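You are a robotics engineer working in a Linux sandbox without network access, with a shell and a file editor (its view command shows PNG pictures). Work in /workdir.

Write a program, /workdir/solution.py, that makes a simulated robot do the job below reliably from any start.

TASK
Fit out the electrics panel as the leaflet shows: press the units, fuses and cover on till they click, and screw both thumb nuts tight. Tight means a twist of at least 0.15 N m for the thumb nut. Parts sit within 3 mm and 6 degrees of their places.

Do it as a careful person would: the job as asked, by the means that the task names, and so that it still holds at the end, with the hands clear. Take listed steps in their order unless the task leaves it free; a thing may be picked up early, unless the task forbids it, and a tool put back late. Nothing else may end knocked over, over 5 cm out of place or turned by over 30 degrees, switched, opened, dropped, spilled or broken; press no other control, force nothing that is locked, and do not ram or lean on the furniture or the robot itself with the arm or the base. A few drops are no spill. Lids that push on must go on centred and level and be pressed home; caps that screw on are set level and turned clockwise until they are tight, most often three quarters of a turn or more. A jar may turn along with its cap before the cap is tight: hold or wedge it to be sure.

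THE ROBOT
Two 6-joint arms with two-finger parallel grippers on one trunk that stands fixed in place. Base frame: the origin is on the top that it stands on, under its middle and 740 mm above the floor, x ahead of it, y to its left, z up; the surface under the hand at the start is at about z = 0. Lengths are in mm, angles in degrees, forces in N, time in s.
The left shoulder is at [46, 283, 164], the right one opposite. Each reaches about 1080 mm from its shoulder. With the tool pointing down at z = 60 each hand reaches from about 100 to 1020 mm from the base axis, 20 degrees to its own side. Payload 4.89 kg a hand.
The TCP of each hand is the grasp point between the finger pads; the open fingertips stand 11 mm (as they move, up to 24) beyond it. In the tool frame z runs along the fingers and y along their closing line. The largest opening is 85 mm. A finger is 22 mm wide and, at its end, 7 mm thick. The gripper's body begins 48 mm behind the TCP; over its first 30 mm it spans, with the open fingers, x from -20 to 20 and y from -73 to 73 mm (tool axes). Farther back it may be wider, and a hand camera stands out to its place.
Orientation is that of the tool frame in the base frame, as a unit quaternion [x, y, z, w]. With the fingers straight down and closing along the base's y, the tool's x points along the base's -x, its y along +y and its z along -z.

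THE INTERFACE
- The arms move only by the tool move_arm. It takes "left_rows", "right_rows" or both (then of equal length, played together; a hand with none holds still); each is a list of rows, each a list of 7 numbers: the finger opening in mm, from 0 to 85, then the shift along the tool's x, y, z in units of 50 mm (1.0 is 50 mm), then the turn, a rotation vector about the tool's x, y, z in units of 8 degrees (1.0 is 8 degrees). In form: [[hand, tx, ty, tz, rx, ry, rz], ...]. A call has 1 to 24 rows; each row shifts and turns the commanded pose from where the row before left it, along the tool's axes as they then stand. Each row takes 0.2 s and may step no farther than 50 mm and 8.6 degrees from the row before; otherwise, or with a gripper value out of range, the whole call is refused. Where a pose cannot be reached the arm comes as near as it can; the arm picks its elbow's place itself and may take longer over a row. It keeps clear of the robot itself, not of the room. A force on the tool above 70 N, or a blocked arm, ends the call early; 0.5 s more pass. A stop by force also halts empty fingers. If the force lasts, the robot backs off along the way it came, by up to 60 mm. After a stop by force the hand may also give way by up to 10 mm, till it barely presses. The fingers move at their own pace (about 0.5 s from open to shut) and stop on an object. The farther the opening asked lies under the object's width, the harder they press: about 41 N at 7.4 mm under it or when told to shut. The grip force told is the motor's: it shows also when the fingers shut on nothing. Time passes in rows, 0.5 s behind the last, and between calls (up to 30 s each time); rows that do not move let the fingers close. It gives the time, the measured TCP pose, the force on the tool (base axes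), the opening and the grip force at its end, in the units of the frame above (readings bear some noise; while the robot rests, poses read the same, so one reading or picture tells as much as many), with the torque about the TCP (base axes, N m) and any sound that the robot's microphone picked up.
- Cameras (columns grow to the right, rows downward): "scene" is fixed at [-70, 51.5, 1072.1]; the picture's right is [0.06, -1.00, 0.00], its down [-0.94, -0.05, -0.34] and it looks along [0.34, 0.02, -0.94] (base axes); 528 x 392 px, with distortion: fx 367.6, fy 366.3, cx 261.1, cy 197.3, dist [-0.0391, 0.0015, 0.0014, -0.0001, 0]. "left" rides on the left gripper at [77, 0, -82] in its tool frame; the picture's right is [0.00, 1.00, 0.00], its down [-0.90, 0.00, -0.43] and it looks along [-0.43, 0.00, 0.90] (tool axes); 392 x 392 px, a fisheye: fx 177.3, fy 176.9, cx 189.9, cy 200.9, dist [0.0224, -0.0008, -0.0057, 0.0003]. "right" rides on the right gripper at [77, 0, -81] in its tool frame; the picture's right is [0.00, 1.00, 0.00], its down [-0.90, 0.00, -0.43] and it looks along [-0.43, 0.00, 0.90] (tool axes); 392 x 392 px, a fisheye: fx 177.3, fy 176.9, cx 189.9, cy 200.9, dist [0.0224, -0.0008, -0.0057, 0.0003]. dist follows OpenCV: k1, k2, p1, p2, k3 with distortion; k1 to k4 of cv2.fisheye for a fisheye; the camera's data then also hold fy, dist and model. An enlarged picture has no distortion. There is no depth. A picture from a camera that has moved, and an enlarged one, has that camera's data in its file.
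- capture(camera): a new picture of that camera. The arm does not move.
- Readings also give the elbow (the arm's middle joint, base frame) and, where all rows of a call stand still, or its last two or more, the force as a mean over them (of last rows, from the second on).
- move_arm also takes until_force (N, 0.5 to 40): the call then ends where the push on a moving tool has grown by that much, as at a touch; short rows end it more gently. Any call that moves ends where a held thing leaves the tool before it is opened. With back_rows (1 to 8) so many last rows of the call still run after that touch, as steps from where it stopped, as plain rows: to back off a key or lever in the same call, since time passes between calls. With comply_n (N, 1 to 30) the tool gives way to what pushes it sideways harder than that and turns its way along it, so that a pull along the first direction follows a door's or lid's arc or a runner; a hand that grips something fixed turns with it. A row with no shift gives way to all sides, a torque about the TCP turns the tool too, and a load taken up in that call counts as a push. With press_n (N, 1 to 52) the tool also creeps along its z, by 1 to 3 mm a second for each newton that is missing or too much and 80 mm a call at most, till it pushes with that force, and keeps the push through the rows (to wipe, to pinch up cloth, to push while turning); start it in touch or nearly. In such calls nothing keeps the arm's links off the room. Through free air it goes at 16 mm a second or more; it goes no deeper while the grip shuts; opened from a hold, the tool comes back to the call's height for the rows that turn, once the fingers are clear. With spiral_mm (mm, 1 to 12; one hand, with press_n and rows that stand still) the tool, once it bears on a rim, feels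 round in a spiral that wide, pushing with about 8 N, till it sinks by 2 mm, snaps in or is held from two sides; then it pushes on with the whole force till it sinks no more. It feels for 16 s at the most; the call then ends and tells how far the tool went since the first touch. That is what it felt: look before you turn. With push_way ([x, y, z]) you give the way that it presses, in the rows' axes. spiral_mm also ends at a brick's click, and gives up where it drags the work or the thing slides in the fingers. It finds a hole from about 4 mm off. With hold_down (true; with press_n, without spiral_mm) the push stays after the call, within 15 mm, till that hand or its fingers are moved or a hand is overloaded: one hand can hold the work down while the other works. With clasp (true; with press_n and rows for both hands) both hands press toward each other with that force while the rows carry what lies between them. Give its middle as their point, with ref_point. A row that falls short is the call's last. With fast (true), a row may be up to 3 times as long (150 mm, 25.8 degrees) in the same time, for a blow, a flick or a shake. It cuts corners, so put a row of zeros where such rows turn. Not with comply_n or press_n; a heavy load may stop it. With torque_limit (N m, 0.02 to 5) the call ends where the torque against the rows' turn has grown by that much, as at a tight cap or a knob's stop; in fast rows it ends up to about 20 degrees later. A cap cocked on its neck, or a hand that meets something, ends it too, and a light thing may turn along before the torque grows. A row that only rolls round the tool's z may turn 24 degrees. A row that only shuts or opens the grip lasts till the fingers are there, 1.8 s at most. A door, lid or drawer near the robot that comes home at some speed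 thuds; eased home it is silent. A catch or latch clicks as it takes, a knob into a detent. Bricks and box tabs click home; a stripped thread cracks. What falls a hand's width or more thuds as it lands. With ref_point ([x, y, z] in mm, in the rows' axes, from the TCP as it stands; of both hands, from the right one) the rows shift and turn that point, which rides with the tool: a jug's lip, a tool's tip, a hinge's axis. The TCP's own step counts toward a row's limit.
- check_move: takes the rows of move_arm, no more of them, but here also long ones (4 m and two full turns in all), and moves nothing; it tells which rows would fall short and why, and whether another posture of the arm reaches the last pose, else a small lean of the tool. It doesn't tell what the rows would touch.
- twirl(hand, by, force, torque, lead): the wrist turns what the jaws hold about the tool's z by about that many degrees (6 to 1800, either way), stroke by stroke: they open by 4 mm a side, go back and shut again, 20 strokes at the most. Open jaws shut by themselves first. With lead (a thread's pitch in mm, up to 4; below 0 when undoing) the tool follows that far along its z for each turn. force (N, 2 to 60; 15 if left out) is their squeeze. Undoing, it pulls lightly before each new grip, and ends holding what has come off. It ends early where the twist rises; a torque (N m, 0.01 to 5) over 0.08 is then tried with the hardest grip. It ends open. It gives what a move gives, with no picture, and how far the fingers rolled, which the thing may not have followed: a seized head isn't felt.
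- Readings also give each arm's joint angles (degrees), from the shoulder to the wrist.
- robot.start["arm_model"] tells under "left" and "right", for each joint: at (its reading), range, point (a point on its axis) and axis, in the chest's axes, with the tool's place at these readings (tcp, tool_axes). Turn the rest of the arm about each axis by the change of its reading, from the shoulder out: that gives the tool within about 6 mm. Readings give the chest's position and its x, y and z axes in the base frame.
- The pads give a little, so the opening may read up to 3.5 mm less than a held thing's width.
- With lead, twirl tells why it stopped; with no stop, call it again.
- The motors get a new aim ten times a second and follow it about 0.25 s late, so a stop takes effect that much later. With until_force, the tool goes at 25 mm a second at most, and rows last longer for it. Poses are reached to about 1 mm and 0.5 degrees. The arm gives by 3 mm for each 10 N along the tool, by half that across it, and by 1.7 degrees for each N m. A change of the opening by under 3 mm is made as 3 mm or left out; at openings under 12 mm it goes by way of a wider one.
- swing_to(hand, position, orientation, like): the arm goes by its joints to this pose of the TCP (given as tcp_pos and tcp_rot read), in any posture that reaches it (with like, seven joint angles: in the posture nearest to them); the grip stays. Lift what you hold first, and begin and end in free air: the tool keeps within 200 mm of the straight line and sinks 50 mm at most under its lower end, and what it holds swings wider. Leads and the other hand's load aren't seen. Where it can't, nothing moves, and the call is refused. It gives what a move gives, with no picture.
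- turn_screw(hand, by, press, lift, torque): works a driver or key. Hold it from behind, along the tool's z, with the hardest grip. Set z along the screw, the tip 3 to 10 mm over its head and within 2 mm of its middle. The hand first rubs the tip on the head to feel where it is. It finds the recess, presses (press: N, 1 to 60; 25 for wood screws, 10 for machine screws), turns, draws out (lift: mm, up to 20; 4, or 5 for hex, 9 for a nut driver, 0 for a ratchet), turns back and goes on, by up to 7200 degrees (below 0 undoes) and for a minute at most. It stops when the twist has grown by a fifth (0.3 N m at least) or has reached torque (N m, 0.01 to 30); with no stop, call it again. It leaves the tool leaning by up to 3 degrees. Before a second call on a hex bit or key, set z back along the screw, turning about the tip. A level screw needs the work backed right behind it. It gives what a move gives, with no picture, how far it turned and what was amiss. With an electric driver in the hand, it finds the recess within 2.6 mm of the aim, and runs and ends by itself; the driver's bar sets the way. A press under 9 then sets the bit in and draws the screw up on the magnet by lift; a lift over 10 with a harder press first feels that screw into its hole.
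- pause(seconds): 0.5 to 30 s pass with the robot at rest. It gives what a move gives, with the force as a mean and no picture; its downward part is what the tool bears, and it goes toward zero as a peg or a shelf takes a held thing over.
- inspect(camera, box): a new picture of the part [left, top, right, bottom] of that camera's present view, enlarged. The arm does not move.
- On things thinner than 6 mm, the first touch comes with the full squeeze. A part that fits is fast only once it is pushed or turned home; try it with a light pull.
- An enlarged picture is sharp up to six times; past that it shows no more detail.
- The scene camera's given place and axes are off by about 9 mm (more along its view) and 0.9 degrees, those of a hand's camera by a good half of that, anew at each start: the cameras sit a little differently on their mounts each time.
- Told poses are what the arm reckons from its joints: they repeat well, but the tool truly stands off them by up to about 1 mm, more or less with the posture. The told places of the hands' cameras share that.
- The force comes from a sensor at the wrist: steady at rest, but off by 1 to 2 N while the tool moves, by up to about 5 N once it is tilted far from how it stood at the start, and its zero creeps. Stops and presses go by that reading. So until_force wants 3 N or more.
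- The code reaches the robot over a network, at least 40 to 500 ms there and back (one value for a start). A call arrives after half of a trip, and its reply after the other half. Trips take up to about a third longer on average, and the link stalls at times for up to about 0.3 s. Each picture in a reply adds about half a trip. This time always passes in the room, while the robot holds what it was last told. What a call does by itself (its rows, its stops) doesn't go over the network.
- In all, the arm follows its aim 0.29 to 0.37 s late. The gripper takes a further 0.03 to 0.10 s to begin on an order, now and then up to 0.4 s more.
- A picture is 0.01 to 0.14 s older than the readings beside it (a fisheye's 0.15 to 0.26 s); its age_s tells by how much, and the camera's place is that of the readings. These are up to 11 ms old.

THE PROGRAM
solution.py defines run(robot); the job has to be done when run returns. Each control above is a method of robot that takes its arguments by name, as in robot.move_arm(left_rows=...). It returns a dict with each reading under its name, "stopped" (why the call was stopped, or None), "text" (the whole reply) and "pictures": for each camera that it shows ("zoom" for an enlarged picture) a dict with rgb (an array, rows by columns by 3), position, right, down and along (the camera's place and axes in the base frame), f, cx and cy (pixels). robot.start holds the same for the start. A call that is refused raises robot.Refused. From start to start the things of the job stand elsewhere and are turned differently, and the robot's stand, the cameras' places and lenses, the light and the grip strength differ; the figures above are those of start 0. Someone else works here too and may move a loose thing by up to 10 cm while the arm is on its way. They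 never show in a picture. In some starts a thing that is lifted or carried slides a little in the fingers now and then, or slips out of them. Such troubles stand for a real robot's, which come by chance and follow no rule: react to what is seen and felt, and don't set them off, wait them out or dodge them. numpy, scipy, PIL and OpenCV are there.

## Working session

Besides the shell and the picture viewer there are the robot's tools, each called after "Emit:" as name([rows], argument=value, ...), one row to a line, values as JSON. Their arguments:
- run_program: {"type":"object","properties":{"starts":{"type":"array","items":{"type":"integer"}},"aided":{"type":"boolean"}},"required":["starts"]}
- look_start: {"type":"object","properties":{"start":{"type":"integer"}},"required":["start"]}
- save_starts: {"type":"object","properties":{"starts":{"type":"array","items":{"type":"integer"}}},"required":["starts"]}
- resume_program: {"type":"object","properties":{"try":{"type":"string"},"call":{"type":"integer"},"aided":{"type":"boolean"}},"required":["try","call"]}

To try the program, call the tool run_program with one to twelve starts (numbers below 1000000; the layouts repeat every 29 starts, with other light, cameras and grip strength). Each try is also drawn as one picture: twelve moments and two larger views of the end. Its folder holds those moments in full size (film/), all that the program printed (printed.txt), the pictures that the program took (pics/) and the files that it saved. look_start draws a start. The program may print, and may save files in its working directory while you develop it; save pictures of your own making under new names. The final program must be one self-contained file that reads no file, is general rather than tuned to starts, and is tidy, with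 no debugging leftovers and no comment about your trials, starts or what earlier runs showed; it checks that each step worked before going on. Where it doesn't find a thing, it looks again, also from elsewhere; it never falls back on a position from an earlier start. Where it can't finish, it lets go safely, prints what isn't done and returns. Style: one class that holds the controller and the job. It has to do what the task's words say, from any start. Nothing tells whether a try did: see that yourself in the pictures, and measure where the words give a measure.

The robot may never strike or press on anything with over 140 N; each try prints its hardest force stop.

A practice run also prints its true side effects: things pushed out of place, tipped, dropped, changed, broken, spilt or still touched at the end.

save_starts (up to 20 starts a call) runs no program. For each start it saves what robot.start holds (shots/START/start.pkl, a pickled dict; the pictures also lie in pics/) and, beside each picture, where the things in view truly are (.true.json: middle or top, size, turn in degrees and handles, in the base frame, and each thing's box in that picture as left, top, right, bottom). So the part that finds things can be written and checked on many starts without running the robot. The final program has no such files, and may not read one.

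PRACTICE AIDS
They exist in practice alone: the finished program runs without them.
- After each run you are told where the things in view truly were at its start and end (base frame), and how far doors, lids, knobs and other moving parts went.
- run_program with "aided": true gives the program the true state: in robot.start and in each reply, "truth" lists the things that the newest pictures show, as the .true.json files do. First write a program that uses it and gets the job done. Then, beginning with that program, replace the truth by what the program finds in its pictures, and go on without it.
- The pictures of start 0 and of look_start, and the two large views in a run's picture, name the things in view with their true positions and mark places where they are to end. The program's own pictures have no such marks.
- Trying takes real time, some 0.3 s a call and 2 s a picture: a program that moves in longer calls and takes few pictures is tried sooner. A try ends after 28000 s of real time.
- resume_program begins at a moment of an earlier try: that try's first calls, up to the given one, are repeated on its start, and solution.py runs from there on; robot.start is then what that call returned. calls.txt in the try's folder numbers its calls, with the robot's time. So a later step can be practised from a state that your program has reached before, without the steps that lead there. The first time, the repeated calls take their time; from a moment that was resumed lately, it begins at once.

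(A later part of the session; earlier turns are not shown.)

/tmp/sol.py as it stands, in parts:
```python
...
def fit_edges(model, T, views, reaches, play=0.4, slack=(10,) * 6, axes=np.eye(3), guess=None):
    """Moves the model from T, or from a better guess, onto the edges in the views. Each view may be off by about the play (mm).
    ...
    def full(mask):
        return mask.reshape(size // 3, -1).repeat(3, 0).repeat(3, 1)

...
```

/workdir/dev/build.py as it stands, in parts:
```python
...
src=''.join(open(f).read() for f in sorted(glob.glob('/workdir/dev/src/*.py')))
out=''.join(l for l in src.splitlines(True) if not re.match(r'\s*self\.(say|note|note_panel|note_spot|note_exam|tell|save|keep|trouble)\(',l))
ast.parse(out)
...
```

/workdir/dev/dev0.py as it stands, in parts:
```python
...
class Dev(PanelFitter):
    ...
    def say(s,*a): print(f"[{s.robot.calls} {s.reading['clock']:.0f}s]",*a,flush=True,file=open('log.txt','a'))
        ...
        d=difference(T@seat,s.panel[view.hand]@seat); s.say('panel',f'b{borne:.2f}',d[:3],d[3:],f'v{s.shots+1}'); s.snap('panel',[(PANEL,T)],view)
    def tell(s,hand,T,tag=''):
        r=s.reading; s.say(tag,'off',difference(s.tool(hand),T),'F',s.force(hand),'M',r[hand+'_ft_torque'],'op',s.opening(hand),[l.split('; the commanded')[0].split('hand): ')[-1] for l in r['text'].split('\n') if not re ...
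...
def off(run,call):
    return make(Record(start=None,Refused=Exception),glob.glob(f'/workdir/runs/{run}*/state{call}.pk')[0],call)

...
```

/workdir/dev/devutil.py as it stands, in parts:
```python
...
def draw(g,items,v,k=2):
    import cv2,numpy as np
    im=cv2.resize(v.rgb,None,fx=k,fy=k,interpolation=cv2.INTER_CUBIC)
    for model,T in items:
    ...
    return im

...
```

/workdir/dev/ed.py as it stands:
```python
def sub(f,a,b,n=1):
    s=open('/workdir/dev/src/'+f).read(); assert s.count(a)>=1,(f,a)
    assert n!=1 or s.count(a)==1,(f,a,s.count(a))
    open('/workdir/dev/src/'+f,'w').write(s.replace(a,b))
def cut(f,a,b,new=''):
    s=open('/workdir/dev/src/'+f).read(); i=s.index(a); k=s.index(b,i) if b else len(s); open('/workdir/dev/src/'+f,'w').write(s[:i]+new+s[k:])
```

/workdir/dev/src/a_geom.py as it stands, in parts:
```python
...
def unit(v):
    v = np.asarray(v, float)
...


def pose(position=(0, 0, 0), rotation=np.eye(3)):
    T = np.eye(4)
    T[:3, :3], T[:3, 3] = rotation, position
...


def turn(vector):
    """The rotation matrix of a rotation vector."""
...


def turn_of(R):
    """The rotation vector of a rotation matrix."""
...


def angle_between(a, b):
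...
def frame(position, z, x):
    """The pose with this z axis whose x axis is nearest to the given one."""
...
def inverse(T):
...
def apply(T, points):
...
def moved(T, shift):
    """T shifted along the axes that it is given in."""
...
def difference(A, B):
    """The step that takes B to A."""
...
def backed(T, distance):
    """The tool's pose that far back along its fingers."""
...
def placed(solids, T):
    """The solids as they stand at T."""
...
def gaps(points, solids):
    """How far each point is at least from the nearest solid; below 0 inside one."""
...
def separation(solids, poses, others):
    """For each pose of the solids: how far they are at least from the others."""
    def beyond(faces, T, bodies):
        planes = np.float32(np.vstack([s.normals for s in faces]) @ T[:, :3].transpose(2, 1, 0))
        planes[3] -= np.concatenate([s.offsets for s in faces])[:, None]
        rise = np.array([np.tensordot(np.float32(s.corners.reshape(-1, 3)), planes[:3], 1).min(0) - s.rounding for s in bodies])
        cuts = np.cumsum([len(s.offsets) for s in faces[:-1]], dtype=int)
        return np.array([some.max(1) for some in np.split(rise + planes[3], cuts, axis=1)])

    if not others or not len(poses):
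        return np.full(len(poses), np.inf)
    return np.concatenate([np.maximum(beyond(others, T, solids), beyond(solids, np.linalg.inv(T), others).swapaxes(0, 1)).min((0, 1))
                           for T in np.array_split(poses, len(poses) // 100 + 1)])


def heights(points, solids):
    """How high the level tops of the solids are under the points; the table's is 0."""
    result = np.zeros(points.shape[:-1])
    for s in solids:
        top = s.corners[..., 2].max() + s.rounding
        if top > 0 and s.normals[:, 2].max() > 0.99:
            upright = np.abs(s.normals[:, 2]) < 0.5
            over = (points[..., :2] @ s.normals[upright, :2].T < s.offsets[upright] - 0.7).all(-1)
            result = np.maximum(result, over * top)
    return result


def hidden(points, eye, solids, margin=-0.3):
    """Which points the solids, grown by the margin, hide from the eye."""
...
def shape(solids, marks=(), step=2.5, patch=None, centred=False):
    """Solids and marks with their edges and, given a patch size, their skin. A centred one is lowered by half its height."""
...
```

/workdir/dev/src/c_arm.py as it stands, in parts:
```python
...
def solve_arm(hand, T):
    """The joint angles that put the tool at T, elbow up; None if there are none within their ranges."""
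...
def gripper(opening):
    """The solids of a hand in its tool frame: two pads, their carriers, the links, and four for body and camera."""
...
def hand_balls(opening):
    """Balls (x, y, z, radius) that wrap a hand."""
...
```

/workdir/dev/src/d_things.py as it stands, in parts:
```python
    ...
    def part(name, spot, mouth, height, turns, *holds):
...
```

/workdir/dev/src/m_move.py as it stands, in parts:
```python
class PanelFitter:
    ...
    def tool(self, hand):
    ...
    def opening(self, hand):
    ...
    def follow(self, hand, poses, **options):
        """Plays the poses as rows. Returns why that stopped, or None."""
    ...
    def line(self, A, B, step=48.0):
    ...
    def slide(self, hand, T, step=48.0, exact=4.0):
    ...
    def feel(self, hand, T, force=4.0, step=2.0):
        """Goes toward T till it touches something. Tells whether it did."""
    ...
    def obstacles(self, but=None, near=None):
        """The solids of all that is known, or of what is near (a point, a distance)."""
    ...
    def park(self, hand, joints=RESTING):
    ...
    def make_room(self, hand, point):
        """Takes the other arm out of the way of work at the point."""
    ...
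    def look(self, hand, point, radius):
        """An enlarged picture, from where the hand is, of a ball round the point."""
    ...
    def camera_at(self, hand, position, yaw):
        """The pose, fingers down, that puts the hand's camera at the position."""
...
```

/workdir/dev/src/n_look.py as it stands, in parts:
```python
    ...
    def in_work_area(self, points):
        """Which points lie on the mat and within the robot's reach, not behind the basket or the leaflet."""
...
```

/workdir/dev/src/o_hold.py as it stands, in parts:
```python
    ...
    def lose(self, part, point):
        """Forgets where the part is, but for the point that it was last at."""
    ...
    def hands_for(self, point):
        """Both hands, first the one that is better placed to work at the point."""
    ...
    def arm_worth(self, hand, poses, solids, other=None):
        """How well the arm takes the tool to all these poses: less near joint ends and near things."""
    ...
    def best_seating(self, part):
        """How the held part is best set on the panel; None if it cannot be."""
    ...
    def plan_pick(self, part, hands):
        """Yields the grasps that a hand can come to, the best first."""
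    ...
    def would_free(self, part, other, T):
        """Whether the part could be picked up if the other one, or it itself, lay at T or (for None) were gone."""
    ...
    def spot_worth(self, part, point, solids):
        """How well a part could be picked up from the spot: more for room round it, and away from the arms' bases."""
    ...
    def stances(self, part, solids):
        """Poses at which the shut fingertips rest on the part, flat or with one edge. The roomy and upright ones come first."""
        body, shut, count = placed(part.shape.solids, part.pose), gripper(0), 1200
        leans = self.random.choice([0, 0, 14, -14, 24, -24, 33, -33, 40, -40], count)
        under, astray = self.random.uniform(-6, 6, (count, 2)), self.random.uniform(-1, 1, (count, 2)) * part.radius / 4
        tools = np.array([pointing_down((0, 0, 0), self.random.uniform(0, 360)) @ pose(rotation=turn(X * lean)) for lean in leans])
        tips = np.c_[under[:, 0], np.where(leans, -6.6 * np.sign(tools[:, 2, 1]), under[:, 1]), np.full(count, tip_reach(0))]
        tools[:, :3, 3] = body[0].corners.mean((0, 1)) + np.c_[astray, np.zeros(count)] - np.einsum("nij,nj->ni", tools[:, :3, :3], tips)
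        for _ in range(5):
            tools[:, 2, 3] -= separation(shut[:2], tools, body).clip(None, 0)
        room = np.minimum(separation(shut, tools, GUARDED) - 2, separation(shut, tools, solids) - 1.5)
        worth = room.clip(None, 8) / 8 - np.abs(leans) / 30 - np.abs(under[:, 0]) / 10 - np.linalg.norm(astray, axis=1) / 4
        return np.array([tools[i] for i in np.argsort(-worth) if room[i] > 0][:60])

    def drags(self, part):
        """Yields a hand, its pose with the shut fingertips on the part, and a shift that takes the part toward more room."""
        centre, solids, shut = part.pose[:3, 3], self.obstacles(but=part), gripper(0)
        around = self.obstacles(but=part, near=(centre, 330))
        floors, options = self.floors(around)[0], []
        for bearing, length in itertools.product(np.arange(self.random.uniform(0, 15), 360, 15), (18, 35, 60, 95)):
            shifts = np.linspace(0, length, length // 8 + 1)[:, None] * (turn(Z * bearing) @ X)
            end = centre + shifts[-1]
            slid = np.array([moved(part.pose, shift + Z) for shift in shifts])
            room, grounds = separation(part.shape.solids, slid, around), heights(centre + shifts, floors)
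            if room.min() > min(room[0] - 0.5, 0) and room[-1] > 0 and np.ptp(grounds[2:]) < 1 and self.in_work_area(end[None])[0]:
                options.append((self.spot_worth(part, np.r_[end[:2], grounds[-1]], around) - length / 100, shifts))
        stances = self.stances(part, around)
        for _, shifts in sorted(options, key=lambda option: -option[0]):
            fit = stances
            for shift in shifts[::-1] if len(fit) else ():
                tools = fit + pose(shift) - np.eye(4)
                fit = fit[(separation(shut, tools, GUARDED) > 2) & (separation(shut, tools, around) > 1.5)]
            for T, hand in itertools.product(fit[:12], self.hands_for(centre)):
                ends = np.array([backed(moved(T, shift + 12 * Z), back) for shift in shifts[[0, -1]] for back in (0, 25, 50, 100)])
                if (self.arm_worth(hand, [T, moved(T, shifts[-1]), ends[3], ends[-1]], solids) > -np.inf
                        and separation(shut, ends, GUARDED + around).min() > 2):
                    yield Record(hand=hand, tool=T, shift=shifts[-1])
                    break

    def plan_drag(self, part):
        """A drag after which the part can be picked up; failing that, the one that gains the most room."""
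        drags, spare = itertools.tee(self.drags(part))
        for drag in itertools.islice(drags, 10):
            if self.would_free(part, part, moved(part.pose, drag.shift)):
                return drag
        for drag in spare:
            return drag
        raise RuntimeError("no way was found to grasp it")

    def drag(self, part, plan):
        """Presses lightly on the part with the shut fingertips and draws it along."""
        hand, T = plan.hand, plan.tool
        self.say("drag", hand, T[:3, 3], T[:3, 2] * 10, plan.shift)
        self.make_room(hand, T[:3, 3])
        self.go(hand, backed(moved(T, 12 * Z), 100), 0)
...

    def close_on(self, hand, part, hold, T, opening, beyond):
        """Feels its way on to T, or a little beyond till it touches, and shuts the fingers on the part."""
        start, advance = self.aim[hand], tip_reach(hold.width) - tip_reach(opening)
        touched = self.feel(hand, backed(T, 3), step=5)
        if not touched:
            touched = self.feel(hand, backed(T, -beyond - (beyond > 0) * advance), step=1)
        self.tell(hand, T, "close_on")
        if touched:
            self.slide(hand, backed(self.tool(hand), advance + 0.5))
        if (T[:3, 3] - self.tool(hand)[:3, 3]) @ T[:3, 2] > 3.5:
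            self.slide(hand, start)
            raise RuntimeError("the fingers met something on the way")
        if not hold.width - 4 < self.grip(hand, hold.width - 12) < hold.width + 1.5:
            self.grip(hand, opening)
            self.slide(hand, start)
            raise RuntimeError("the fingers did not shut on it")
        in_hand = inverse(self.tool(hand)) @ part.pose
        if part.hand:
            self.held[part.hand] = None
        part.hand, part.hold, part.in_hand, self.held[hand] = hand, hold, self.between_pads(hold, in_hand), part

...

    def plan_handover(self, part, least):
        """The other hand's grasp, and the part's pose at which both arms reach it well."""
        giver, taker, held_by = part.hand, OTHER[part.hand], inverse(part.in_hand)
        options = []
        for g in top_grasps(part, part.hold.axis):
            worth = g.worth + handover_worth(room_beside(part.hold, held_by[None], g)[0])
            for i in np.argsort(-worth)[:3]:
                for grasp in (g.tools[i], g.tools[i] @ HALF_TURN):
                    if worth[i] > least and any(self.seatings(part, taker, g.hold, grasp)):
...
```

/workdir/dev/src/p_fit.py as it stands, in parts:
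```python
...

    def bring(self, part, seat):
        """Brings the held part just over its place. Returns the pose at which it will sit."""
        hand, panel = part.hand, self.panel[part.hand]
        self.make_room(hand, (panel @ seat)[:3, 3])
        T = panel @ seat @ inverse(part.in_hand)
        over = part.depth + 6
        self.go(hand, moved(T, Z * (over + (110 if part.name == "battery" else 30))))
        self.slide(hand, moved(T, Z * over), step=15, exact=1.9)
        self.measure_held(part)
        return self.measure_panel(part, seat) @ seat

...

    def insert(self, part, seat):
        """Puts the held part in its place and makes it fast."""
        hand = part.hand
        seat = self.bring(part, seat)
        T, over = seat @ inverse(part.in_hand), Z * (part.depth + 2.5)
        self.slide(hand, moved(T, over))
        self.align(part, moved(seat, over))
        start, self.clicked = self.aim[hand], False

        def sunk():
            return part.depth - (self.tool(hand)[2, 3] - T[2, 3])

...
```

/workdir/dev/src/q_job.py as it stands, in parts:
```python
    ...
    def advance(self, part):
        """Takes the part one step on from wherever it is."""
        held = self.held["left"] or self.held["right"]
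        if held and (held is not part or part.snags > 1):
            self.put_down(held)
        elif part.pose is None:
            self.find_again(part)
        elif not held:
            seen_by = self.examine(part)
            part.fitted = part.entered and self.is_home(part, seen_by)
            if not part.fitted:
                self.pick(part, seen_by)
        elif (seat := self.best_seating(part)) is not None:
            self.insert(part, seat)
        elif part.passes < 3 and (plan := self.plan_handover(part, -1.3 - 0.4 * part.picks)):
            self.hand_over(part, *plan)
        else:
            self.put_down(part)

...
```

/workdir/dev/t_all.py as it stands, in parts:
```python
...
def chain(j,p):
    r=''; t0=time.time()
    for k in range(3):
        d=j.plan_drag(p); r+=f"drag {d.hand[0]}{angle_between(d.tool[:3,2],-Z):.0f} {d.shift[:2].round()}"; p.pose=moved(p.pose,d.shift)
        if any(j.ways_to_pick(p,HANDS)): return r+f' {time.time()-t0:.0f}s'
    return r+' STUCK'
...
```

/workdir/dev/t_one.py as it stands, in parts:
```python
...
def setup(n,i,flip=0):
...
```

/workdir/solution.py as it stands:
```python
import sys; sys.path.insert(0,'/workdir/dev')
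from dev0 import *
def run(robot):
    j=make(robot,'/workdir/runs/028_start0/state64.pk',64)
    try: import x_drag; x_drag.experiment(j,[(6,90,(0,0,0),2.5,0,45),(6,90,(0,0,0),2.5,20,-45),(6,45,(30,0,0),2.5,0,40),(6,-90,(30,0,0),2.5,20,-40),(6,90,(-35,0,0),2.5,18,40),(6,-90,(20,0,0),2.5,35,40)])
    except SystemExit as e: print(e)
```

```bash
cd /workdir/dev; python - <<'EOF'
from ed import *
cut('o_hold.py','    def drags(','    def close_on(','''    def drags(self, part):
        """Yields a hand, its pose with the shut fingertips on the part, and motions that take both toward more room."""
        centre, solids, shut = part.pose[:3, 3], self.obstacles(but=part), gripper(0)
        around = self.obstacles(but=part, near=(centre, 330))
        floors, close, options = self.floors(around)[0], self.obstacles(but=part, near=(centre, 100 + part.radius)), []
        for bearing, length, angle in itertools.product(range(0, 360, 20), (10, 22, 38, 60, 95), (0, 25, -25, 45, -45)):
            shift = length * turn(Z * (bearing + self.random.uniform(0, 20))) @ X
            shares = np.linspace(0, 1, max(length, abs(angle)) // 8 + 2)
            motions = np.array([pose(centre + share * shift, turn(Z * share * angle)) @ pose(-centre) for share in shares])
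            room = separation(part.shape.solids, pose(Z) @ motions @ part.pose, close)
            grounds = heights(centre + shares[2:, None] * shift, floors)
            if room.min() > min(room[0] - 0.5, 0) and room[-1] > 0 and np.ptp(grounds) < 1 and self.in_work_area((centre + shift)[None])[0]:
                worth = self.spot_worth(part, np.r_[(centre + shift)[:2], grounds[-1]], around)
                options.append((worth - length / 100 - abs(angle) / 45 + self.random.normal(0, 0.4), motions))
        stances = self.stances(part, around)
        for _, motions in sorted(options, key=lambda option: -option[0]):
            fit = stances
            for motion in motions[::-1]:
                fit = fit[(separation(shut, motion @ fit, GUARDED) > 2) & (separation(shut, motion @ fit, around) > 1.5)]
            for T, hand in itertools.product(fit[:12], self.hands_for(centre)):
                ends = np.array([backed(moved(motion @ T, 12 * Z), back) for motion in motions[[0, -1]] for back in (0, 25, 50, 100)])
                if (self.arm_worth(hand, [T, motions[-1] @ T, ends[3], ends[-1]], solids) > -np.inf
                        and separation(shut, ends, GUARDED + around).min() > 2):
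                    yield Record(hand=hand, tool=T, motions=motions)
                    break

    def plan_drag(self, part):
        """A drag after which the part can be picked up; failing that, the one that gains the most room."""
        drags, spare = itertools.tee(self.drags(part))
        for drag in itertools.islice(drags, 60):
            if self.would_free(part, part, drag.motions[-1] @ part.pose):
                return drag
        for drag in spare:
            return drag
        raise RuntimeError("no way was found to grasp it")

    def drag(self, part, plan):
        """Presses lightly on the part with the shut fingertips and draws it along."""
        hand, T, start = plan.hand, plan.tool, part.pose
        self.say("drag", hand, T[:3, 3], T[:3, 2] * 10, difference(plan.motions[-1] @ start, start))
        self.make_room(hand, T[:3, 3])
        self.go(hand, backed(moved(T, 12 * Z), 100), 0)
        self.slide(hand, backed(moved(T, 12 * Z), 10), step=25, exact=1.9)
        self.slide(hand, moved(T, 8 * Z), exact=1.9)
        self.lose(part, start[:3, 3])
        if self.feel(hand, moved(T, -6 * Z), 3, 1):
            pressing = moved(self.aim[hand], -2.2 * Z)
            self.slide(hand, pressing)
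            self.follow(hand, self.line(pressing, pressing) + [motion @ pressing for motion in plan.motions], until_force=13)
            part.pose, part.examined = self.tool(hand) @ inverse(moved(pressing, 2.2 * Z)) @ start, False
        self.tell(hand, plan.motions[-1] @ T, "dragged")
        self.slide(hand, moved(self.tool(hand), 12 * Z), step=6)
        self.slide(hand, backed(self.aim[hand], 100), step=20)

''')
sub('o_hold.py','self.line(pressing, pressing) + [motion @ pressing for motion in plan.motions]','list(plan.motions @ pressing)')
sub('o_hold.py','max(length, abs(angle)) // 8 + 2','max(length // 6, abs(angle) // 4) + 2')
sub('o_hold.py','for motion in motions[::-1]:','for motion in motions[::-2]:')
sub('o_hold.py','''    def plan_handover(self''','''    def measure_plug(self, part):
        """The round flasher hides its plug from the hand that holds it, so it is shown to the other hand's camera."""
        hand, other, point = part.hand, OTHER[part.hand], np.array([270.0, 0, 220])
        way, bottom = -SIDE[hand] * Y, apply(part.in_hand, -Z * (part.shape.size[2] - PLUG_LENGTH) / 2)
        self.park(other)
        views = []
        for roll in (-50, 0, 50):
            self.go(hand, frame(point, way, turn(way * roll) @ Z) @ pose(-bottom), exact=1.9)
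            if not views:
                self.go(other, self.camera_at(other, point + 95 * (way + Z), 90 * SIDE[hand]), 85, exact=1.9)
            view = self.look(other, apply(self.tool(hand), bottom / 1.5), 36)
            view.camera, view.screens = inverse(self.tool(hand)) @ view.camera, gripper(self.opening(hand))
            views.append(view)
        self.park(other)
        can = placed(part.shape.solids[:2], np.eye(4))
        T, _ = fit_edges(shape(can), part.in_hand, views, (2.5, 2, 1.5, 1, 0.8), 0.3, (2, 2, 2, 1, 1, 1))
        for view in views:
            view.screens = view.screens + placed(can, T)
        fits = [fit_edges(shape(part.shape.solids[2:], step=1), T @ pose(rotation=turn(Z * angle)), views, (1.2, 1, 0.8, 0.6, 0.5),
                          0.2, (0.2, 0.2, 0.2, 0.1, 0.1, 8)) for angle in range(0, 180, 10)]
        T, borne = max(fits, key=lambda fit: fit[1])
        self.note_plug(part, views, T, fits)
        if borne > 0.35:
            part.in_hand = frame(part.in_hand[:3, 3], part.in_hand[:3, 2], T[:3, 0])

    def plan_handover(self''')
sub('q_job.py','''        elif (seat := self.best_seating(part)) is not None:
            self.insert(part, seat)''','''        elif self.best_seating(part) is not None:
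            if part.name == "flasher":
                self.measure_plug(part)
            self.insert(part)''')
sub('p_fit.py','''    def insert(self, part, seat):
        """Puts the held part in its place and makes it fast."""
        hand = part.hand
        seat = self.bring(part, seat)''','''    def insert(self, part):
        """Puts the held part in its place and makes it fast."""
        hand, seat = part.hand, self.bring(part)''')
sub('p_fit.py','''    def bring(self, part, seat):
        """Brings the held part just over its place. Returns the pose at which it will sit."""
        hand, panel = part.hand, self.panel[part.hand]
''','''    def bring(self, part):
        """Brings the held part just over its place. Returns the pose at which it will sit."""
        hand, panel, seat = part.hand, self.panel[part.hand], self.best_seating(part)
        if seat is None:
            raise RuntimeError("it cannot be fitted as it is held")
''')
s=open('dev0.py').read()
s=s.replace("    def tell(s,","""    def note_plug(s,part,views,T,fits):
        s.shots+=1; s.say('plug',difference(T,part.in_hand),' '.join(f'{turn_of(inverse(part.in_hand)@F)[2]:.0f}:{b:.2f}' for F,b in sorted(fits,key=lambda f:-f[1])[:7]),f'v{s.shots}')
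        cv2.imwrite(f'v{s.shots:03d}_plug.jpg',np.hstack([cv2.resize(draw(G,[(part.shape,T)],v),(700,700)) for v in views])[:,:,::-1]); pickle.dump((views,part.in_hand),open('plug.pk','wb'))
    def tell(s,""")
open('dev0.py','w').write(s)
s=open('build.py').read().replace('note_panel|','note_panel|note_plug|'); open('build.py','w').write(s)
s=open('t_all.py').read().replace("{d.shift[:2].round()}\"; p.pose=moved(p.pose,d.shift)","{difference(d.motions[-1]@p.pose,p.pose)[[0,1,5]].round()}\"; p.pose=d.motions[-1]@p.pose"); open('t_all.py','w').write(s)
EOF
(timeout 560 python t_all.py 4 12 0 25 > /tmp/a.txt 2>&1 &  timeout 560 python t_all.py 13 21 14 > /tmp/b.txt 2>&1; wait); cat /tmp/a.txt /tmp/b.txt | sed 's/ t87//g; s/drag //g; s/\. */ /g' | cut -c1-330
python - <<'EOF'
import sys; sys.path.insert(0,'/workdir/dev')
from dev0 import *
j=off('028_start0',64)
for hand in HANDS:
    other=OTHER[hand]; point=np.array([270.,0,220]); way=-SIDE[hand]*Y
    C=j.camera_at(other, point + 95 * (way + Z), 90 * SIDE[hand]); qo=solve_arm(other,C); print(hand,'cam',C[:3,3],qo,angle_between((C@j.mount[other])[:3,2],point-(C@j.mount[other])[:3,3]))
    for roll in (-50,0,50):
        T=frame(point, way, turn(way * roll) @ Z) @ pose((0,0,-35)); q=solve_arm(hand,T); print(q, q is not None and qo is not None and j.room(hand,[q],hand_balls(30),j.obstacles(),qo))
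EOF
```

```text
4  yel0 l40 [-9 -4 0 ]l33 [-10 -1 0 ]l40 [-1 10 0 ] STUCK; yel180 l40 [10 0 0 ]r33 [-10 -0 0 ]r24 [10 -1 0 ] STUCK
12  blu0 r24 [-29 -90 0 ] 1s; blu180 r33 [-23 -55 45 ] 4s; yel0 r33 [ 58 -17 -45 ]r40 [9 4 0 ]r40 [ 8 -6 0 ] STUCK; yel180 NONE
0  red0 r0 [-11 -94 0 ] 1s; red180 r0 [-10 -94 -25 ] 1s; yel0 w-6 7 g257; yel180 w-6 6 g258; gre0 r0 [ 8 5 25 ] 2s; gre180 r14 [ 8 21 25 ] 1s
25 nobasket red0 r40 [ -7 -21 0 ]r33 [-48 -82 0 ] 5s; red180 r40 [-4 -9 0 ]r40 [  1 -10 0 ]r33 [-53 -79 -45 ] 11s; thu0 t90 r0 [ -9 -95 0 ] 1s
13  blu0 r24 [95 8 0 ]l14 [22 -1 0 ]l33 [6 8 0 ] STUCK; blu180 r14 [9 5 0 ]r14 [38 3 0 ]l24 [38 4 0 ] STUCK; gre0 r0 [ 58 -16 0 ] 1s; gre180 r0 [60 -6 0 ] 1s
21  blu0 w-6 4 g59; gre0 r0 [22 -2 0 ] 1s; gre180 r0 [21 6 0 ] 1s; thu0 t90 l40 [91 27 0 ]r33 [ 8 -6 45 ] 18s
14  red0 r0 [-55 -77 0 ] 1s; red180 r0 [-53 -79 0 ] 1s; blu0 r40 [  8 -95 -25 ] 1s; blu180 l40 [  1 -95 -25 ] 1s; gre0 w-6 7 g230; gre180 w-6 6 g227
left cam [271.5 -16.4 223. ] [ 45.2  -5.  113.2 108.2  90.  -44.8] 18.866090170959392
None False
None False
None False
right cam [275.2  14.3 225.5] [ 45.1  -4.6 112.4 107.8  90.  -44.9] 19.506880924635038
None False
None False
None False
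```

```bash
cd /workdir/dev; python - <<'EOF'
from ed import *
cut('o_hold.py','    def drags(','    def drag(self','''    def slides(self, part, around):
        """Free ways for the part to slide and turn on its ground, each as a series of motions. Those to roomy spots come first."""
        centre, floors, options = part.pose[:3, 3], self.floors(around)[0], []
        close = self.obstacles(but=part, near=(centre, 100 + part.radius))
        for bearing, length, angle in itertools.product(range(0, 360, 20), (9, 20, 36, 60, 95), (0, 22, -22, 45, -45)):
            shift = length * turn(Z * (bearing + self.random.uniform(0, 20))) @ X
            shares = np.linspace(0, 1, max(length // 6, abs(angle) // 4) + 2)
            motions = np.array([pose(centre + share * shift, turn(Z * share * angle)) @ pose(-centre) for share in shares])
            room = separation(part.shape.solids, pose(Z) @ motions @ part.pose, close)
            grounds = heights(centre + shares[2:, None] * shift, floors)
            if room.min() > min(room[0] - 0.5, 0) and room[-1] > 0 and np.ptp(grounds) < 1 and self.in_work_area((centre + shift)[None])[0]:
                worth = self.spot_worth(part, np.r_[(centre + shift)[:2], grounds[-1]], around)
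                options.append((worth - length / 100 - abs(angle) / 45 + self.random.normal(0, 0.4), motions))
        return [motions for _, motions in sorted(options, key=lambda option: -option[0])]

    def plan_drag(self, part):
        """A hand, its pose on the part, and motions that take the part to where it can be picked up, or toward there."""
        centre, solids, shut = part.pose[:3, 3], self.obstacles(but=part), gripper(0)
        around = self.obstacles(but=part, near=(centre, 330))
        slides, stances = self.slides(part, around), self.stances(part, around)
        ends = [motions[-1] @ part.pose for motions in slides]
        goals = list(itertools.islice((T for T in ends[:150] if self.would_free(part, part, T)), 8))
        left = [min((np.linalg.norm(difference(goal, T) * [1, 1, 1, 0.4, 0.4, 0.4]) for goal in goals), default=0) for T in ends]
        for motions in (slides[i] for i in np.argsort(np.round(left), kind="stable") if len(stances)):
            fit = stances
            for motion in motions[::-2]:
                fit = fit[(separation(shut, motion @ fit, GUARDED) > 1) & (separation(shut, motion @ fit, around) > 1.5)]
            for T, hand in itertools.product(fit[:12], self.hands_for(centre)):
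                over = np.array([backed(moved(motion @ T, 12 * Z), back) for motion in motions[[0, -1]] for back in (0, 25, 50, 100)])
                if (self.arm_worth(hand, [T, motions[-1] @ T, over[3], over[-1]], solids) > -np.inf
                        and separation(shut, over, GUARDED + around).min() > 1):
                    return Record(hand=hand, tool=T, motions=motions)
        raise RuntimeError("no way was found to grasp it")

''')
sub('o_hold.py','separation(shut, tools, GUARDED) - 2, separation(shut, tools, solids) - 1.5)','separation(shut, tools, GUARDED) - 1, separation(shut, tools, solids) - 1.5)')
sub('o_hold.py','gripper(0), 1200','gripper(0), 3000')
sub('o_hold.py','* part.radius / 4\n        tools','* part.radius / 3\n        tools')
sub('o_hold.py','if room[i] > 0][:60])','if room[i] > 0][:120])')
EOF
(timeout 560 python t_all.py 4 12 0 25 > /tmp/a.txt 2>&1 &  timeout 560 python t_all.py 13 21 14 > /tmp/b.txt 2>&1; wait); cat /tmp/a.txt /tmp/b.txt | sed 's/ t87//g; s/drag //g; s/\. */ /g' | cut -c1-330
python - <<'EOF'
import sys; sys.path.insert(0,'/workdir/dev')
from dev0 import *
j=off('028_start0',64); R=np.random.default_rng(0); best=[]
hand='left'; other='right'; sol=j.obstacles()
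for k in range(4000):
    point=R.uniform((220,-60,200),(330,60,300)).round(-1); b=R.choice(range(-150,-30,15)); e=R.choice([0,10,20]); r0=R.choice(range(0,360,45))
    way=turn(Z*b)@turn(Y*e)@X
    Ts=[frame(point, way, turn(way * (r0+roll)) @ Z) @ pose((0,0,-35)) for roll in (-50,0,50)]
    qs=[solve_arm(hand,T) for T in Ts]
    if any(q is None for q in qs): continue
    yaw=R.choice(range(0,360,30)); eye=point+135*unit(way+Z)
    C=j.camera_at(other,eye,yaw); qo=solve_arm(other,C)
    if qo is None: continue
    off_=angle_between((C@j.mount[other])[:3,2],point-eye)
    qs=np.array(qs); spare=min(np.minimum(qs-JOINT_RANGE[:,0],JOINT_RANGE[:,1]-qs).min(),np.minimum(qo-JOINT_RANGE[:,0],JOINT_RANGE[:,1]-qo).min())
    room=j.room(hand,qs,np.vstack([hand_balls(30),[[0,0,20,28]]]),sol,qo).min()
    if off_<35: best.append((min(room,45)+min(spare,30)-off_/4,point,b,e,r0,yaw,off_,room,spare))
for b in sorted(best,key=lambda b:-b[0])[:8]: print(*[np.round(x,0) for x in b])
EOF
```

```text
4  yel0 l40 [ 8 -4 0 ]l40 [-7 -6 0 ]r0 [-9 -0 0 ] STUCK; yel180 r33 [20 -3 0 ]r24 [-9 2 0 ]l40 [-9 0 0 ] STUCK
12  blu0 r33 [-33 -89 0 ] 15s; blu180 r40 [-50 -81 45 ] 17s; yel0 r33 [36 -2 0 ]r0 [ 16 -12 22 ]r24 [ 7 5 22 ] 41s; yel180 r33 [ 32 -17 22 ]r0 [ 7 19 22 ] 23s
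0  red0 r0 [-20 -93 0 ] 2s; red180 r0 [-47 -82 0 ] 3s; yel0 w-6 7 g257; yel180 w-6 6 g258; gre0 r0 [ 20 4 -22 ]r0 [ 9 -1 45 ] 12s; gre180 r0 [ 7 6 22 ] 5s
25 nobasket red0 r40 [-61 -73 22 ]l33 [-66 -68 0 ] 17s; red180 r33 [-47 -82 0 ] 20s; thu0 t90 r0 [ -7 -95 0 ] 2s
13  blu0 r33 [16 13 0 ]r0 [20 -4 22 ]l24 [19 6 0 ] STUCK; blu180 r14 [36 3 0 ]r0 [ 7 6 22 ]r0 [8 4 0 ] STUCK; gre0 r0 [ 52 -30 0 ] 2s; gre180 r0 [60 -2 0 ] 2s
21  blu0 w-6 4 g59; gre0 r0 [20 -1 0 ] 2s; gre180 r0 [ 17 -10 0 ] 2s; thu0 t90 r33 [53 28 0 ]l40 [20 -4 45 ] 29s
14  red0 r0 [-66 -68 0 ] 3s; red180 r0 [-32 -89 0 ] 2s; blu0 r40 [ -2 -95 22 ] 3s; blu180 r40 [-35 -88 0 ] 3s; gre0 w-6 7 g230; gre180 w-6 6 g227
28.0 [290.  10. 250.] -150 10 0 30 24.0 4.0 33.0
26.0 [320. -30. 240.] -150 10 45 30 24.0 2.0 30.0
26.0 [260.  50. 250.] -150 10 315 30 24.0 2.0 36.0
26.0 [280.  30. 270.] -150 10 315 30 24.0 2.0 35.0
25.0 [280. -20. 290.] -150 10 90 30 24.0 2.0 30.0
25.0 [260.  30. 290.] -150 0 0 30 19.0 0.0 34.0
25.0 [250.  30. 270.] -150 0 90 30 19.0 0.0 31.0
25.0 [270.  50. 220.] -150 0 90 30 19.0 0.0 31.0
```

```bash
cd /workdir/dev; cat > /tmp/s1.py <<'EOF'
import sys; sys.path.insert(0,'/workdir/dev')
from dev0 import *
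j=off('028_start0',64); R=np.random.default_rng(0); best=[]
hand='left'; other='right'; sol=j.obstacles()
for k in range(30000):
    point=R.uniform((200,-80,200),(330,80,320)).round(-1); b=R.choice(range(-180,0,15)); e=R.choice([-30,-20,-10,0,10]); r0=R.choice(range(0,360,45))
    way=turn(Z*b)@turn(Y*e)@X
    Ts=[frame(point, way, turn(way * (r0+roll)) @ Z) @ pose((0,0,-35)) for roll in (-50,0,50)]
    qs=[solve_arm(hand,T) for T in Ts]
    if any(q is None for q in qs): continue
    yaw=R.choice(range(0,360,30)); side=unit(np.cross(np.cross(way,Z),way)); eye=point+150*unit(way+side)
    C=j.camera_at(other,eye,yaw); qo=solve_arm(other,C)
    if qo is None: continue
    off_=angle_between((C@j.mount[other])[:3,2],point-eye)
    if off_>48 or hidden(point+R.normal(0,12,(20,3)),eye,placed(gripper(85)[:-1],C)).any(): continue
    qs=np.array(qs); spare=min(np.minimum(qs-JOINT_RANGE[:,0],JOINT_RANGE[:,1]-qs).min(),np.minimum(qo-JOINT_RANGE[:,0],JOINT_RANGE[:,1]-qo).min())
    room=j.room(hand,qs,np.vstack([hand_balls(30),[[0,0,20,28]]]),sol,qo).min()
    best.append((min(room,45)+min(spare,30)-off_/4,point,b,e,r0,yaw,off_,room,spare))
for b in sorted(best,key=lambda b:-b[0])[:8]: print(*[np.round(x,0) for x in b])
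EOF
cat > /tmp/s2.py <<'EOF'
import sys; sys.path.insert(0,'/workdir/dev')
from t_one import *
for n,i in ((4,6),(13,5)):
    j,p=setup(n,i); c=p.pose[:3,3]; print(n,c,'basket y',j.fixtures['basket'][0].corners[...,1].min(),'board',j.fixtures['panel'][-1].corners[...,1].max(),j.panel['left'][:3,3])
    for dy in (0,-6,-12):
        row=[]
        for yaw in range(0,360,45):
            p.pose=pose(c+[0,dy,0],turn(Z*yaw)@turn(X*87.3)); plan=next(j.plan_pick(p,HANDS),None); row.append('  - ' if plan is None else f'{plan.worth:.1f}')
        print(dy,*row)
EOF
python /tmp/s1.py > /tmp/a.txt & python /tmp/s2.py; wait; cat /tmp/a.txt
```

```text
4 [310. 353.   3.] basket y 367.0 board -252.9 [363. -45.   0.]
0 -7.2   -    -    -  -5.2   -    -    - 
-6 -6.9   -    -    -  -5.3   -    -    - 
-12 -6.7   -    -    -  -6.2   -    -    - 
13 [212. 436.   3.] basket y 470.0 board -152.9 [363.  55.   0.]
0   -    -    -    -    -    -    -    - 
-6   -    -    -    -    -    -    -    - 
-12   -    -    -    -    -    -    -    - 
47.0 [290.  60. 310.] -135 -20 0 330 30.0 25.0 31.0
47.0 [310.  60. 300.] -135 -20 45 330 30.0 24.0 32.0
47.0 [240. -20. 280.] -180 -10 315 300 30.0 24.0 47.0
47.0 [320. -20. 310.] -150 -10 315 330 30.0 24.0 31.0
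46.0 [220. -20. 300.] -165 -20 45 300 30.0 24.0 38.0
46.0 [310.  60. 290.] -150 -20 45 300 36.0 25.0 40.0
46.0 [230. -20. 300.] -180 -20 270 270 36.0 25.0 32.0
46.0 [280.  10. 300.] -180 -10 0 300 30.0 24.0 51.0
```

```bash
cd /workdir/dev; python - <<'EOF'
from ed import *
sub('o_hold.py','(9, 20, 36, 60, 95), (0, 22, -22, 45, -45)):','(9, 20, 36, 60, 95), (0, 22, -22, 45, -45, 68, -68, 90)):')
sub('o_hold.py','abs(angle) / 45 + self.random.normal(0, 0.4)','abs(angle) / 90 + self.random.normal(0, 0.5)')
sub('o_hold.py','for T in ends[:150] if','for T in ends[:250] if')
sub('o_hold.py','part, part, T)), 8))','part, part, T)), 6))')
cut('o_hold.py','        hand, other, point = part.hand, OTHER[part.hand], np.array([270.0, 0, 220])','        self.park(other)\n        views','''        hand, other, side = part.hand, OTHER[part.hand], SIDE[part.hand]
        point, bottom = np.array([290, 60 * side, 310]), apply(part.in_hand, -Z * (part.shape.size[2] - PLUG_LENGTH) / 2)
        way, toward_eye = (turn(Z * -135 * side) @ turn(Y * -rise) @ X for rise in (20, 65))
''')
sub('o_hold.py','point + 95 * (way + Z), 90 * SIDE[hand])','point + 150 * toward_eye, -30 * side)')
EOF
(timeout 560 python t_all.py 4 > /tmp/a.txt 2>&1 &  timeout 560 python t_all.py 13 > /tmp/b.txt 2>&1; wait); cat /tmp/a.txt /tmp/b.txt | sed 's/ t87//g; s/drag //g; s/\. */ /g' | cut -c1-330; grep -n "saved\|-----" ../runs/028_start8/log.txt | sed -n 1,16p | tr '\n' ' '
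```

```text
4  yel0 l33 [-9 -2 0 ]l40 [ 0 -9 0 ]r0 [20 1 0 ] STUCK; yel180 l40 [-9 -1 0 ]r33 [36 -3 0 ]l0 [8 4 0 ] STUCK
13  blu0 r33 [16 12 0 ]r0 [20 -4 0 ]l24 [19 5 0 ] STUCK; blu180 r14 [20 3 0 ]r0 [ 9 2 22 ]r0 [ 9 2 22 ] 51s; gre0 r0 [ 52 -30 -45 ] 2s; gre180 r0 [ 36 4 -68 ] 2s
6:[65 98s] saved  7:[65 98s] ----- ignition unit 13:[87 158s] saved  24:[102 187s] saved  25:[102 187s] ----- regulator 31:[123 224s] saved  36:[138 253s] saved  45:[152 284s] saved  46:[152 284s] ----- flasher 53:[176 326s] saved  58:[191 352s] saved  67:[206 387s] saved  80:[222 414s] saved  81:[227 429s] saved  87:[247 463s] saved  98:[261 493s] saved  
```

```bash
cd /workdir/dev; cat > /tmp/s2.py <<'EOF'
import sys; sys.path.insert(0,'/workdir/dev')
from t_one import *
n,i,flip=map(int,sys.argv[1:])
j,p=setup(n,i,flip); c=p.pose[:3,3]; print(n,c,turn_of(p.pose@pose(rotation=turn(X*-87.3))))
around=j.obstacles(but=p,near=(c,330)); S=j.slides(p,around); st=j.stances(p,around); print(len(S),len(st))
print(np.unique(np.round(angle_between(st[:,:3,2],-Z)),return_counts=True))
G_=[(k,difference(m[-1]@p.pose,p.pose)[[0,1,5]].round()) for k,m in enumerate(S[:250]) if j.would_free(p,p,m[-1]@p.pose)]
print(len(G_),*[f'{k}{g}' for k,g in G_[:14]])
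EOF
python /tmp/s2.py 4 6 0 > /tmp/a.txt & python /tmp/s2.py 13 5 0; wait; cat /tmp/a.txt
```

```text
13 [212. 436.   3.] [  0.  -0. 131.]
248 24
(array([ 0., 14., 24., 33.]), array([5, 9, 9, 1]))
6 1[57. 18. 45.] 18[94. 12. 45.] 35[35.  6. 45.] 43[10. 17. 45.] 71[20.  0. 45.] 80[17. 10. 45.]
4 [310. 353.   3.] [ -0.  -0. 144.]
282 21
(array([33., 40.]), array([ 3, 18]))
10 10[-9. -3. 45.] 52[ 9. -2. 45.] 67[-8. -4. 45.] 99[-1. -9. 45.] 118[20. -3. 45.] 126[-36.  -3.  45.] 147[ 16. -12.  45.] 169[-17. -10.  45.] 212[-13. -15.  45.] 222[59. -9. 45.]
```

```bash
cd /workdir/dev; cat > /tmp/s2.py <<'EOF'
import sys; sys.path.insert(0,'/workdir/dev')
from t_one import *
j,p=setup(4,6,0); p.pose=moved(p.pose,(0,-11,0)); c=p.pose[:3,3]; shut=gripper(0)
around=j.obstacles(but=p,near=(c,330)); st=j.stances(p,around); print(len(st))
for T in st[:40]:
    ok=[a for a in range(-45,46,5) if separation(shut,(pose(c,turn(Z*a))@pose(-c)@T)[None],around)[0]>1.5]
    print(f"l{angle_between(T[:3,2],-Z):.0f} x{np.degrees(np.arctan2(T[1,0],T[0,0])):.0f} {min(ok)}..{max(ok)}",end='; ')
print()
for s in around: print(s.colour,s.corners.reshape(-1,3).min(0),s.corners.reshape(-1,3).max(0)) if gaps(c,[s])<70 else 0
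EOF
python /tmp/s2.py
```

```text
34
l0 x-88 -5..0; l0 x-90 0..0; l0 x-99 0..15; l24 x-80 -5..5; l24 x-99 -5..0; l24 x-1 0..0; l0 x-92 -5..5; l0 x-90 0..0; l33 x-80 0..0; l14 x-81 -5..0; l0 x-86 -5..5; l14 x-86 0..0; l24 x-106 0..5; l33 x-76 -5..5; l14 x-97 -5..0; l33 x-108 0..5; l14 x-94 0..0; l33 x-71 -10..0; l33 x179 0..0; l33 x-113 0..10; l24 x-104 -5..5; l14 x-100 0..5; l24 x1 0..0; l33 x-102 -10..0; l24 x-75 -10..0; l33 x-75 -5..5; l40 x-179 0..0; l33 x0 0..0; l33 x-2 0..5; l33 x-72 -10..0; l33 x-110 0..5; l33 x-2 0..5; l33 x-178 0..0; l33 x-107 -5..5; 
mat [-1500. -1500.   -50.] [1500. 1500.    0.]
wood [ 188. -415.    0.] [498. 325.  12.]
orange [201. 367.   0.] [501. 597.  85.]
blue [256. 407.   0.] [446. 557. 120.]
```

```bash
cd /workdir/dev; python - <<'EOF'
from ed import *
cut('a_geom.py','    if not others or not len(poses):','def heights','''    def edge_ways(s):
        return unit(np.vstack([np.diff(s.corners[-1, :s.corners.shape[1] // 2 + 1], axis=0), s.corners[1, 0] - s.corners[0, 0]]))

    def across_edges(mine, T, theirs):
        R = T[:, :3, :3]
        axes = unit(np.cross((edge_ways(mine) @ R.swapaxes(1, 2))[:, :, None], edge_ways(theirs)) + 1e-5 * Z).reshape(len(T), -1, 3)
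        a, b = axes @ (R @ mine.corners.reshape(-1, 3).T + T[:, :3, 3:]), axes @ theirs.corners.reshape(-1, 3).T
        return np.maximum(a.min(2) - b.max(2), b.min(2) - a.max(2)).max(1) - mine.rounding - theirs.rounding

    def least(T):
        apart = np.maximum(beyond(others, T, solids), beyond(solids, np.linalg.inv(T), others).swapaxes(0, 1))
        unsure = (apart < 5) & (apart.min((0, 1)) > -12)
        for i, k in np.argwhere(unsure.any(2)):
            some = unsure[i, k]
            apart[i, k, some] = np.maximum(apart[i, k, some], across_edges(solids[i], T[some], others[k]))
        return apart.min((0, 1))

    if not others or not len(poses):
        return np.full(len(poses), np.inf)
    return np.concatenate([least(T) for T in np.array_split(poses, len(poses) // 100 + 1)])


''')
EOF
python /tmp/s2.py | cut -c1-700;  (timeout 560 python t_all.py 4 12 > /tmp/a.txt 2>&1 &  timeout 560 python t_all.py 13 21 > /tmp/b.txt 2>&1; wait); cat /tmp/a.txt /tmp/b.txt | sed 's/ t87//g; s/drag //g; s/\. */ /g' | cut -c1-330
```

```text
Traceback (most recent call last):
  File "/workdir/dev/t_all py", line 8, in <module>
    base=off('025_start5',477)
  File "/workdir/dev/dev0 py", line 70, in off
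    return make(Record(start=None,Refused=Exception),glob glob(f'/workdir/runs/{run}*/state{call} pk')[0],call)
  File "/workdir/dev/dev0 py", line 66, in make
    for p in j parts: j limit_bites(p)
                      ~~~~~~~~~~~~~^^^
IndexError: list index out of range
Traceback (most recent call last):
  File "/workdir/dev/t_all py", line 8, in <module>
    base=off('025_start5',477)
  File "/workdir/dev/dev0 py", line 70, in off
    return make(Record(start=None,Refused=Exception),glob glob(f'/workdir/runs/{run}*/state{call} pk')[0],call)
  File "/workdir/dev/dev0 py", line 66, in make
    for p in j parts: j limit_bites(p)
                      ~~~~~~~~~~~~~^^^
IndexError: list index out of rangeTraceback (most recent call last):
  File "/tmp/s2.py", line 3, in <module>
    j,p=setup(4,6,0); p.pose=moved(p.pose,(0,-11,0)); c=p.pose[:3,3]; shut=gripper(0)
        ~~~~~^^^^^^^
  File "/workdir/dev/t_one.py", line 3, in setup
    j=off('025_start5',477); T=truth_of(n)
  File "/workdir/dev/dev0.py", line 70, in off
    return make(Record(start=None,Refused=Exception),glob.glob(f'/workdir/runs/{run}*/state{call}.pk')[0],call)
  File "/workdir/dev/dev0.py", line 66, in make
    for p in j.parts: j.limit_bites(p)
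                      ~~~~~~~~~~~~~^^^
  File "<sol>", line 1480, in limit_bites
    free = np.array([self.finger_room(part, hold, part.seat @ turned @ grasps) for turned in part.turns[:4]]) > 0.3
                     ~~~~~~~~~~~~~~~~^^^^^^^^^^^^^^^^^^^^^^^^^^^^^^^^^^^^^^^^^
  File "<sol>", line 1472, in finger_room
    return separation(fingers(hold.width + RELEASE, hold.width), tools, solids)
  File "<sol>", line 175, in separation
    return np.concatenate([least(T) for T in np.array_split(poses, len(poses) // 100 + 1)])
                           ~~~~~^^^
  File "<sol>", line 170, in least
    apart[i, k, some] = np.maximum(apart[i, k, some], across_edges(solids[i], T[some], others[k]))
                                                                                       ~~~~~~^^^
IndexError: list index out of range
```

```bash
cd /workdir/dev; python - <<'EOF'
from ed import *
sub('a_geom.py','apart = np.maximum(beyond(others, T, solids), beyond(solids, np.linalg.inv(T), others).swapaxes(0, 1))','apart = np.maximum(beyond(others, T, solids).swapaxes(0, 1), beyond(solids, np.linalg.inv(T), others))')
EOF
python /tmp/s2.py 2>&1 | tail -7| cut -c1-700;  (timeout 560 python t_all.py 4 12 > /tmp/a.txt 2>&1 &  timeout 560 python t_all.py 13 21 > /tmp/b.txt 2>&1; wait); cat /tmp/a.txt /tmp/b.txt | tail -4 | sed 's/ t87//g; s/drag //g; s/\. */ /g' | cut -c1-330
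```

```text
120
l0 x-95 -5..10; l0 x-88 -10..5; l0 x-98 0..15; l0 x-83 -15..0; l0 x-95 0..10; l0 x-97 0..15; l0 x-85 -15..5; l24 x-80 -5..15; l24 x-99 -30..0; l0 x-90 -5..0; l0 x-99 0..20; l0 x-78 -25..0; l0 x-91 -5..5; l0 x-97 0..15; l24 x-106 -30..10; l0 x-96 -5..15; l14 x-81 -5..5; l0 x-93 -5..10; l33 x-80 0..45; l33 x-14 -45..45; l33 x8 -45..45; l24 x-1 -5..5; l33 x-155 -45..45; l33 x-13 -45..45; l14 x-70 -20..0; l33 x-76 -5..45; l40 x-123 -15..5; l33 x153 -45..45; l33 x50 -45..5; l0 x-92 -5..10; l0 x-90 -5..5; l33 x23 -45..30; l33 x153 -45..45; l33 x36 -45..15; l33 x-27 -45..45; l24 x124 -5..45; l33 x-71 -10..45; l14 x-79 -5..0; l33 x162 -45..45; l14 x-82 -5..5; 
mat [-1500. -1500.   -50.] [1500. 1500.    0.]
wood [ 188. -415.    0.] [498. 325.  12.]
orange [201. 367.   0.] [501. 597.  85.]
blue [256. 407.   0.] [446. 557. 120.]
4  yel0 r40 [ 8 -5 22 ]r40 [-9 -2 22 ] 29s; yel180 l40 [ 1 -9 22 ] 18s
12  blu0 r33 [-52 -80 22 ] 13s; blu180 r24 [-28 -91 0 ] 16s; yel0 r33 [ 55 -24 22 ]r24 [-1 9 22 ] 77s; yel180 r33 [20 3 0 ]r14 [ 0 20 0 ]r33 [18 -8 0 ] STUCK
13  blu0 r24 [18 9 45 ] 12s; blu180 r24 [36 3 45 ] 44s; gre0 r0 [ 54 -26 -22 ] 4s; gre180 r0 [60 -2 22 ] 4s
21  gre0 r0 [ 19 -6 -22 ] 4s; gre180 r0 [20 2 0 ] 4s; thu0 t90 r33 [ -9 -2 -45 ]l40 [ 93 22 -45 ] 64s
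```

```bash
cd /workdir; cp dev/stub.py solution.py; cat solution.py
```

```text
import sys; sys.path.insert(0,'/workdir/dev')
from dev0 import *
def run(robot):
    try: make(robot).do_job()
    except SystemExit as e: print(e)
```

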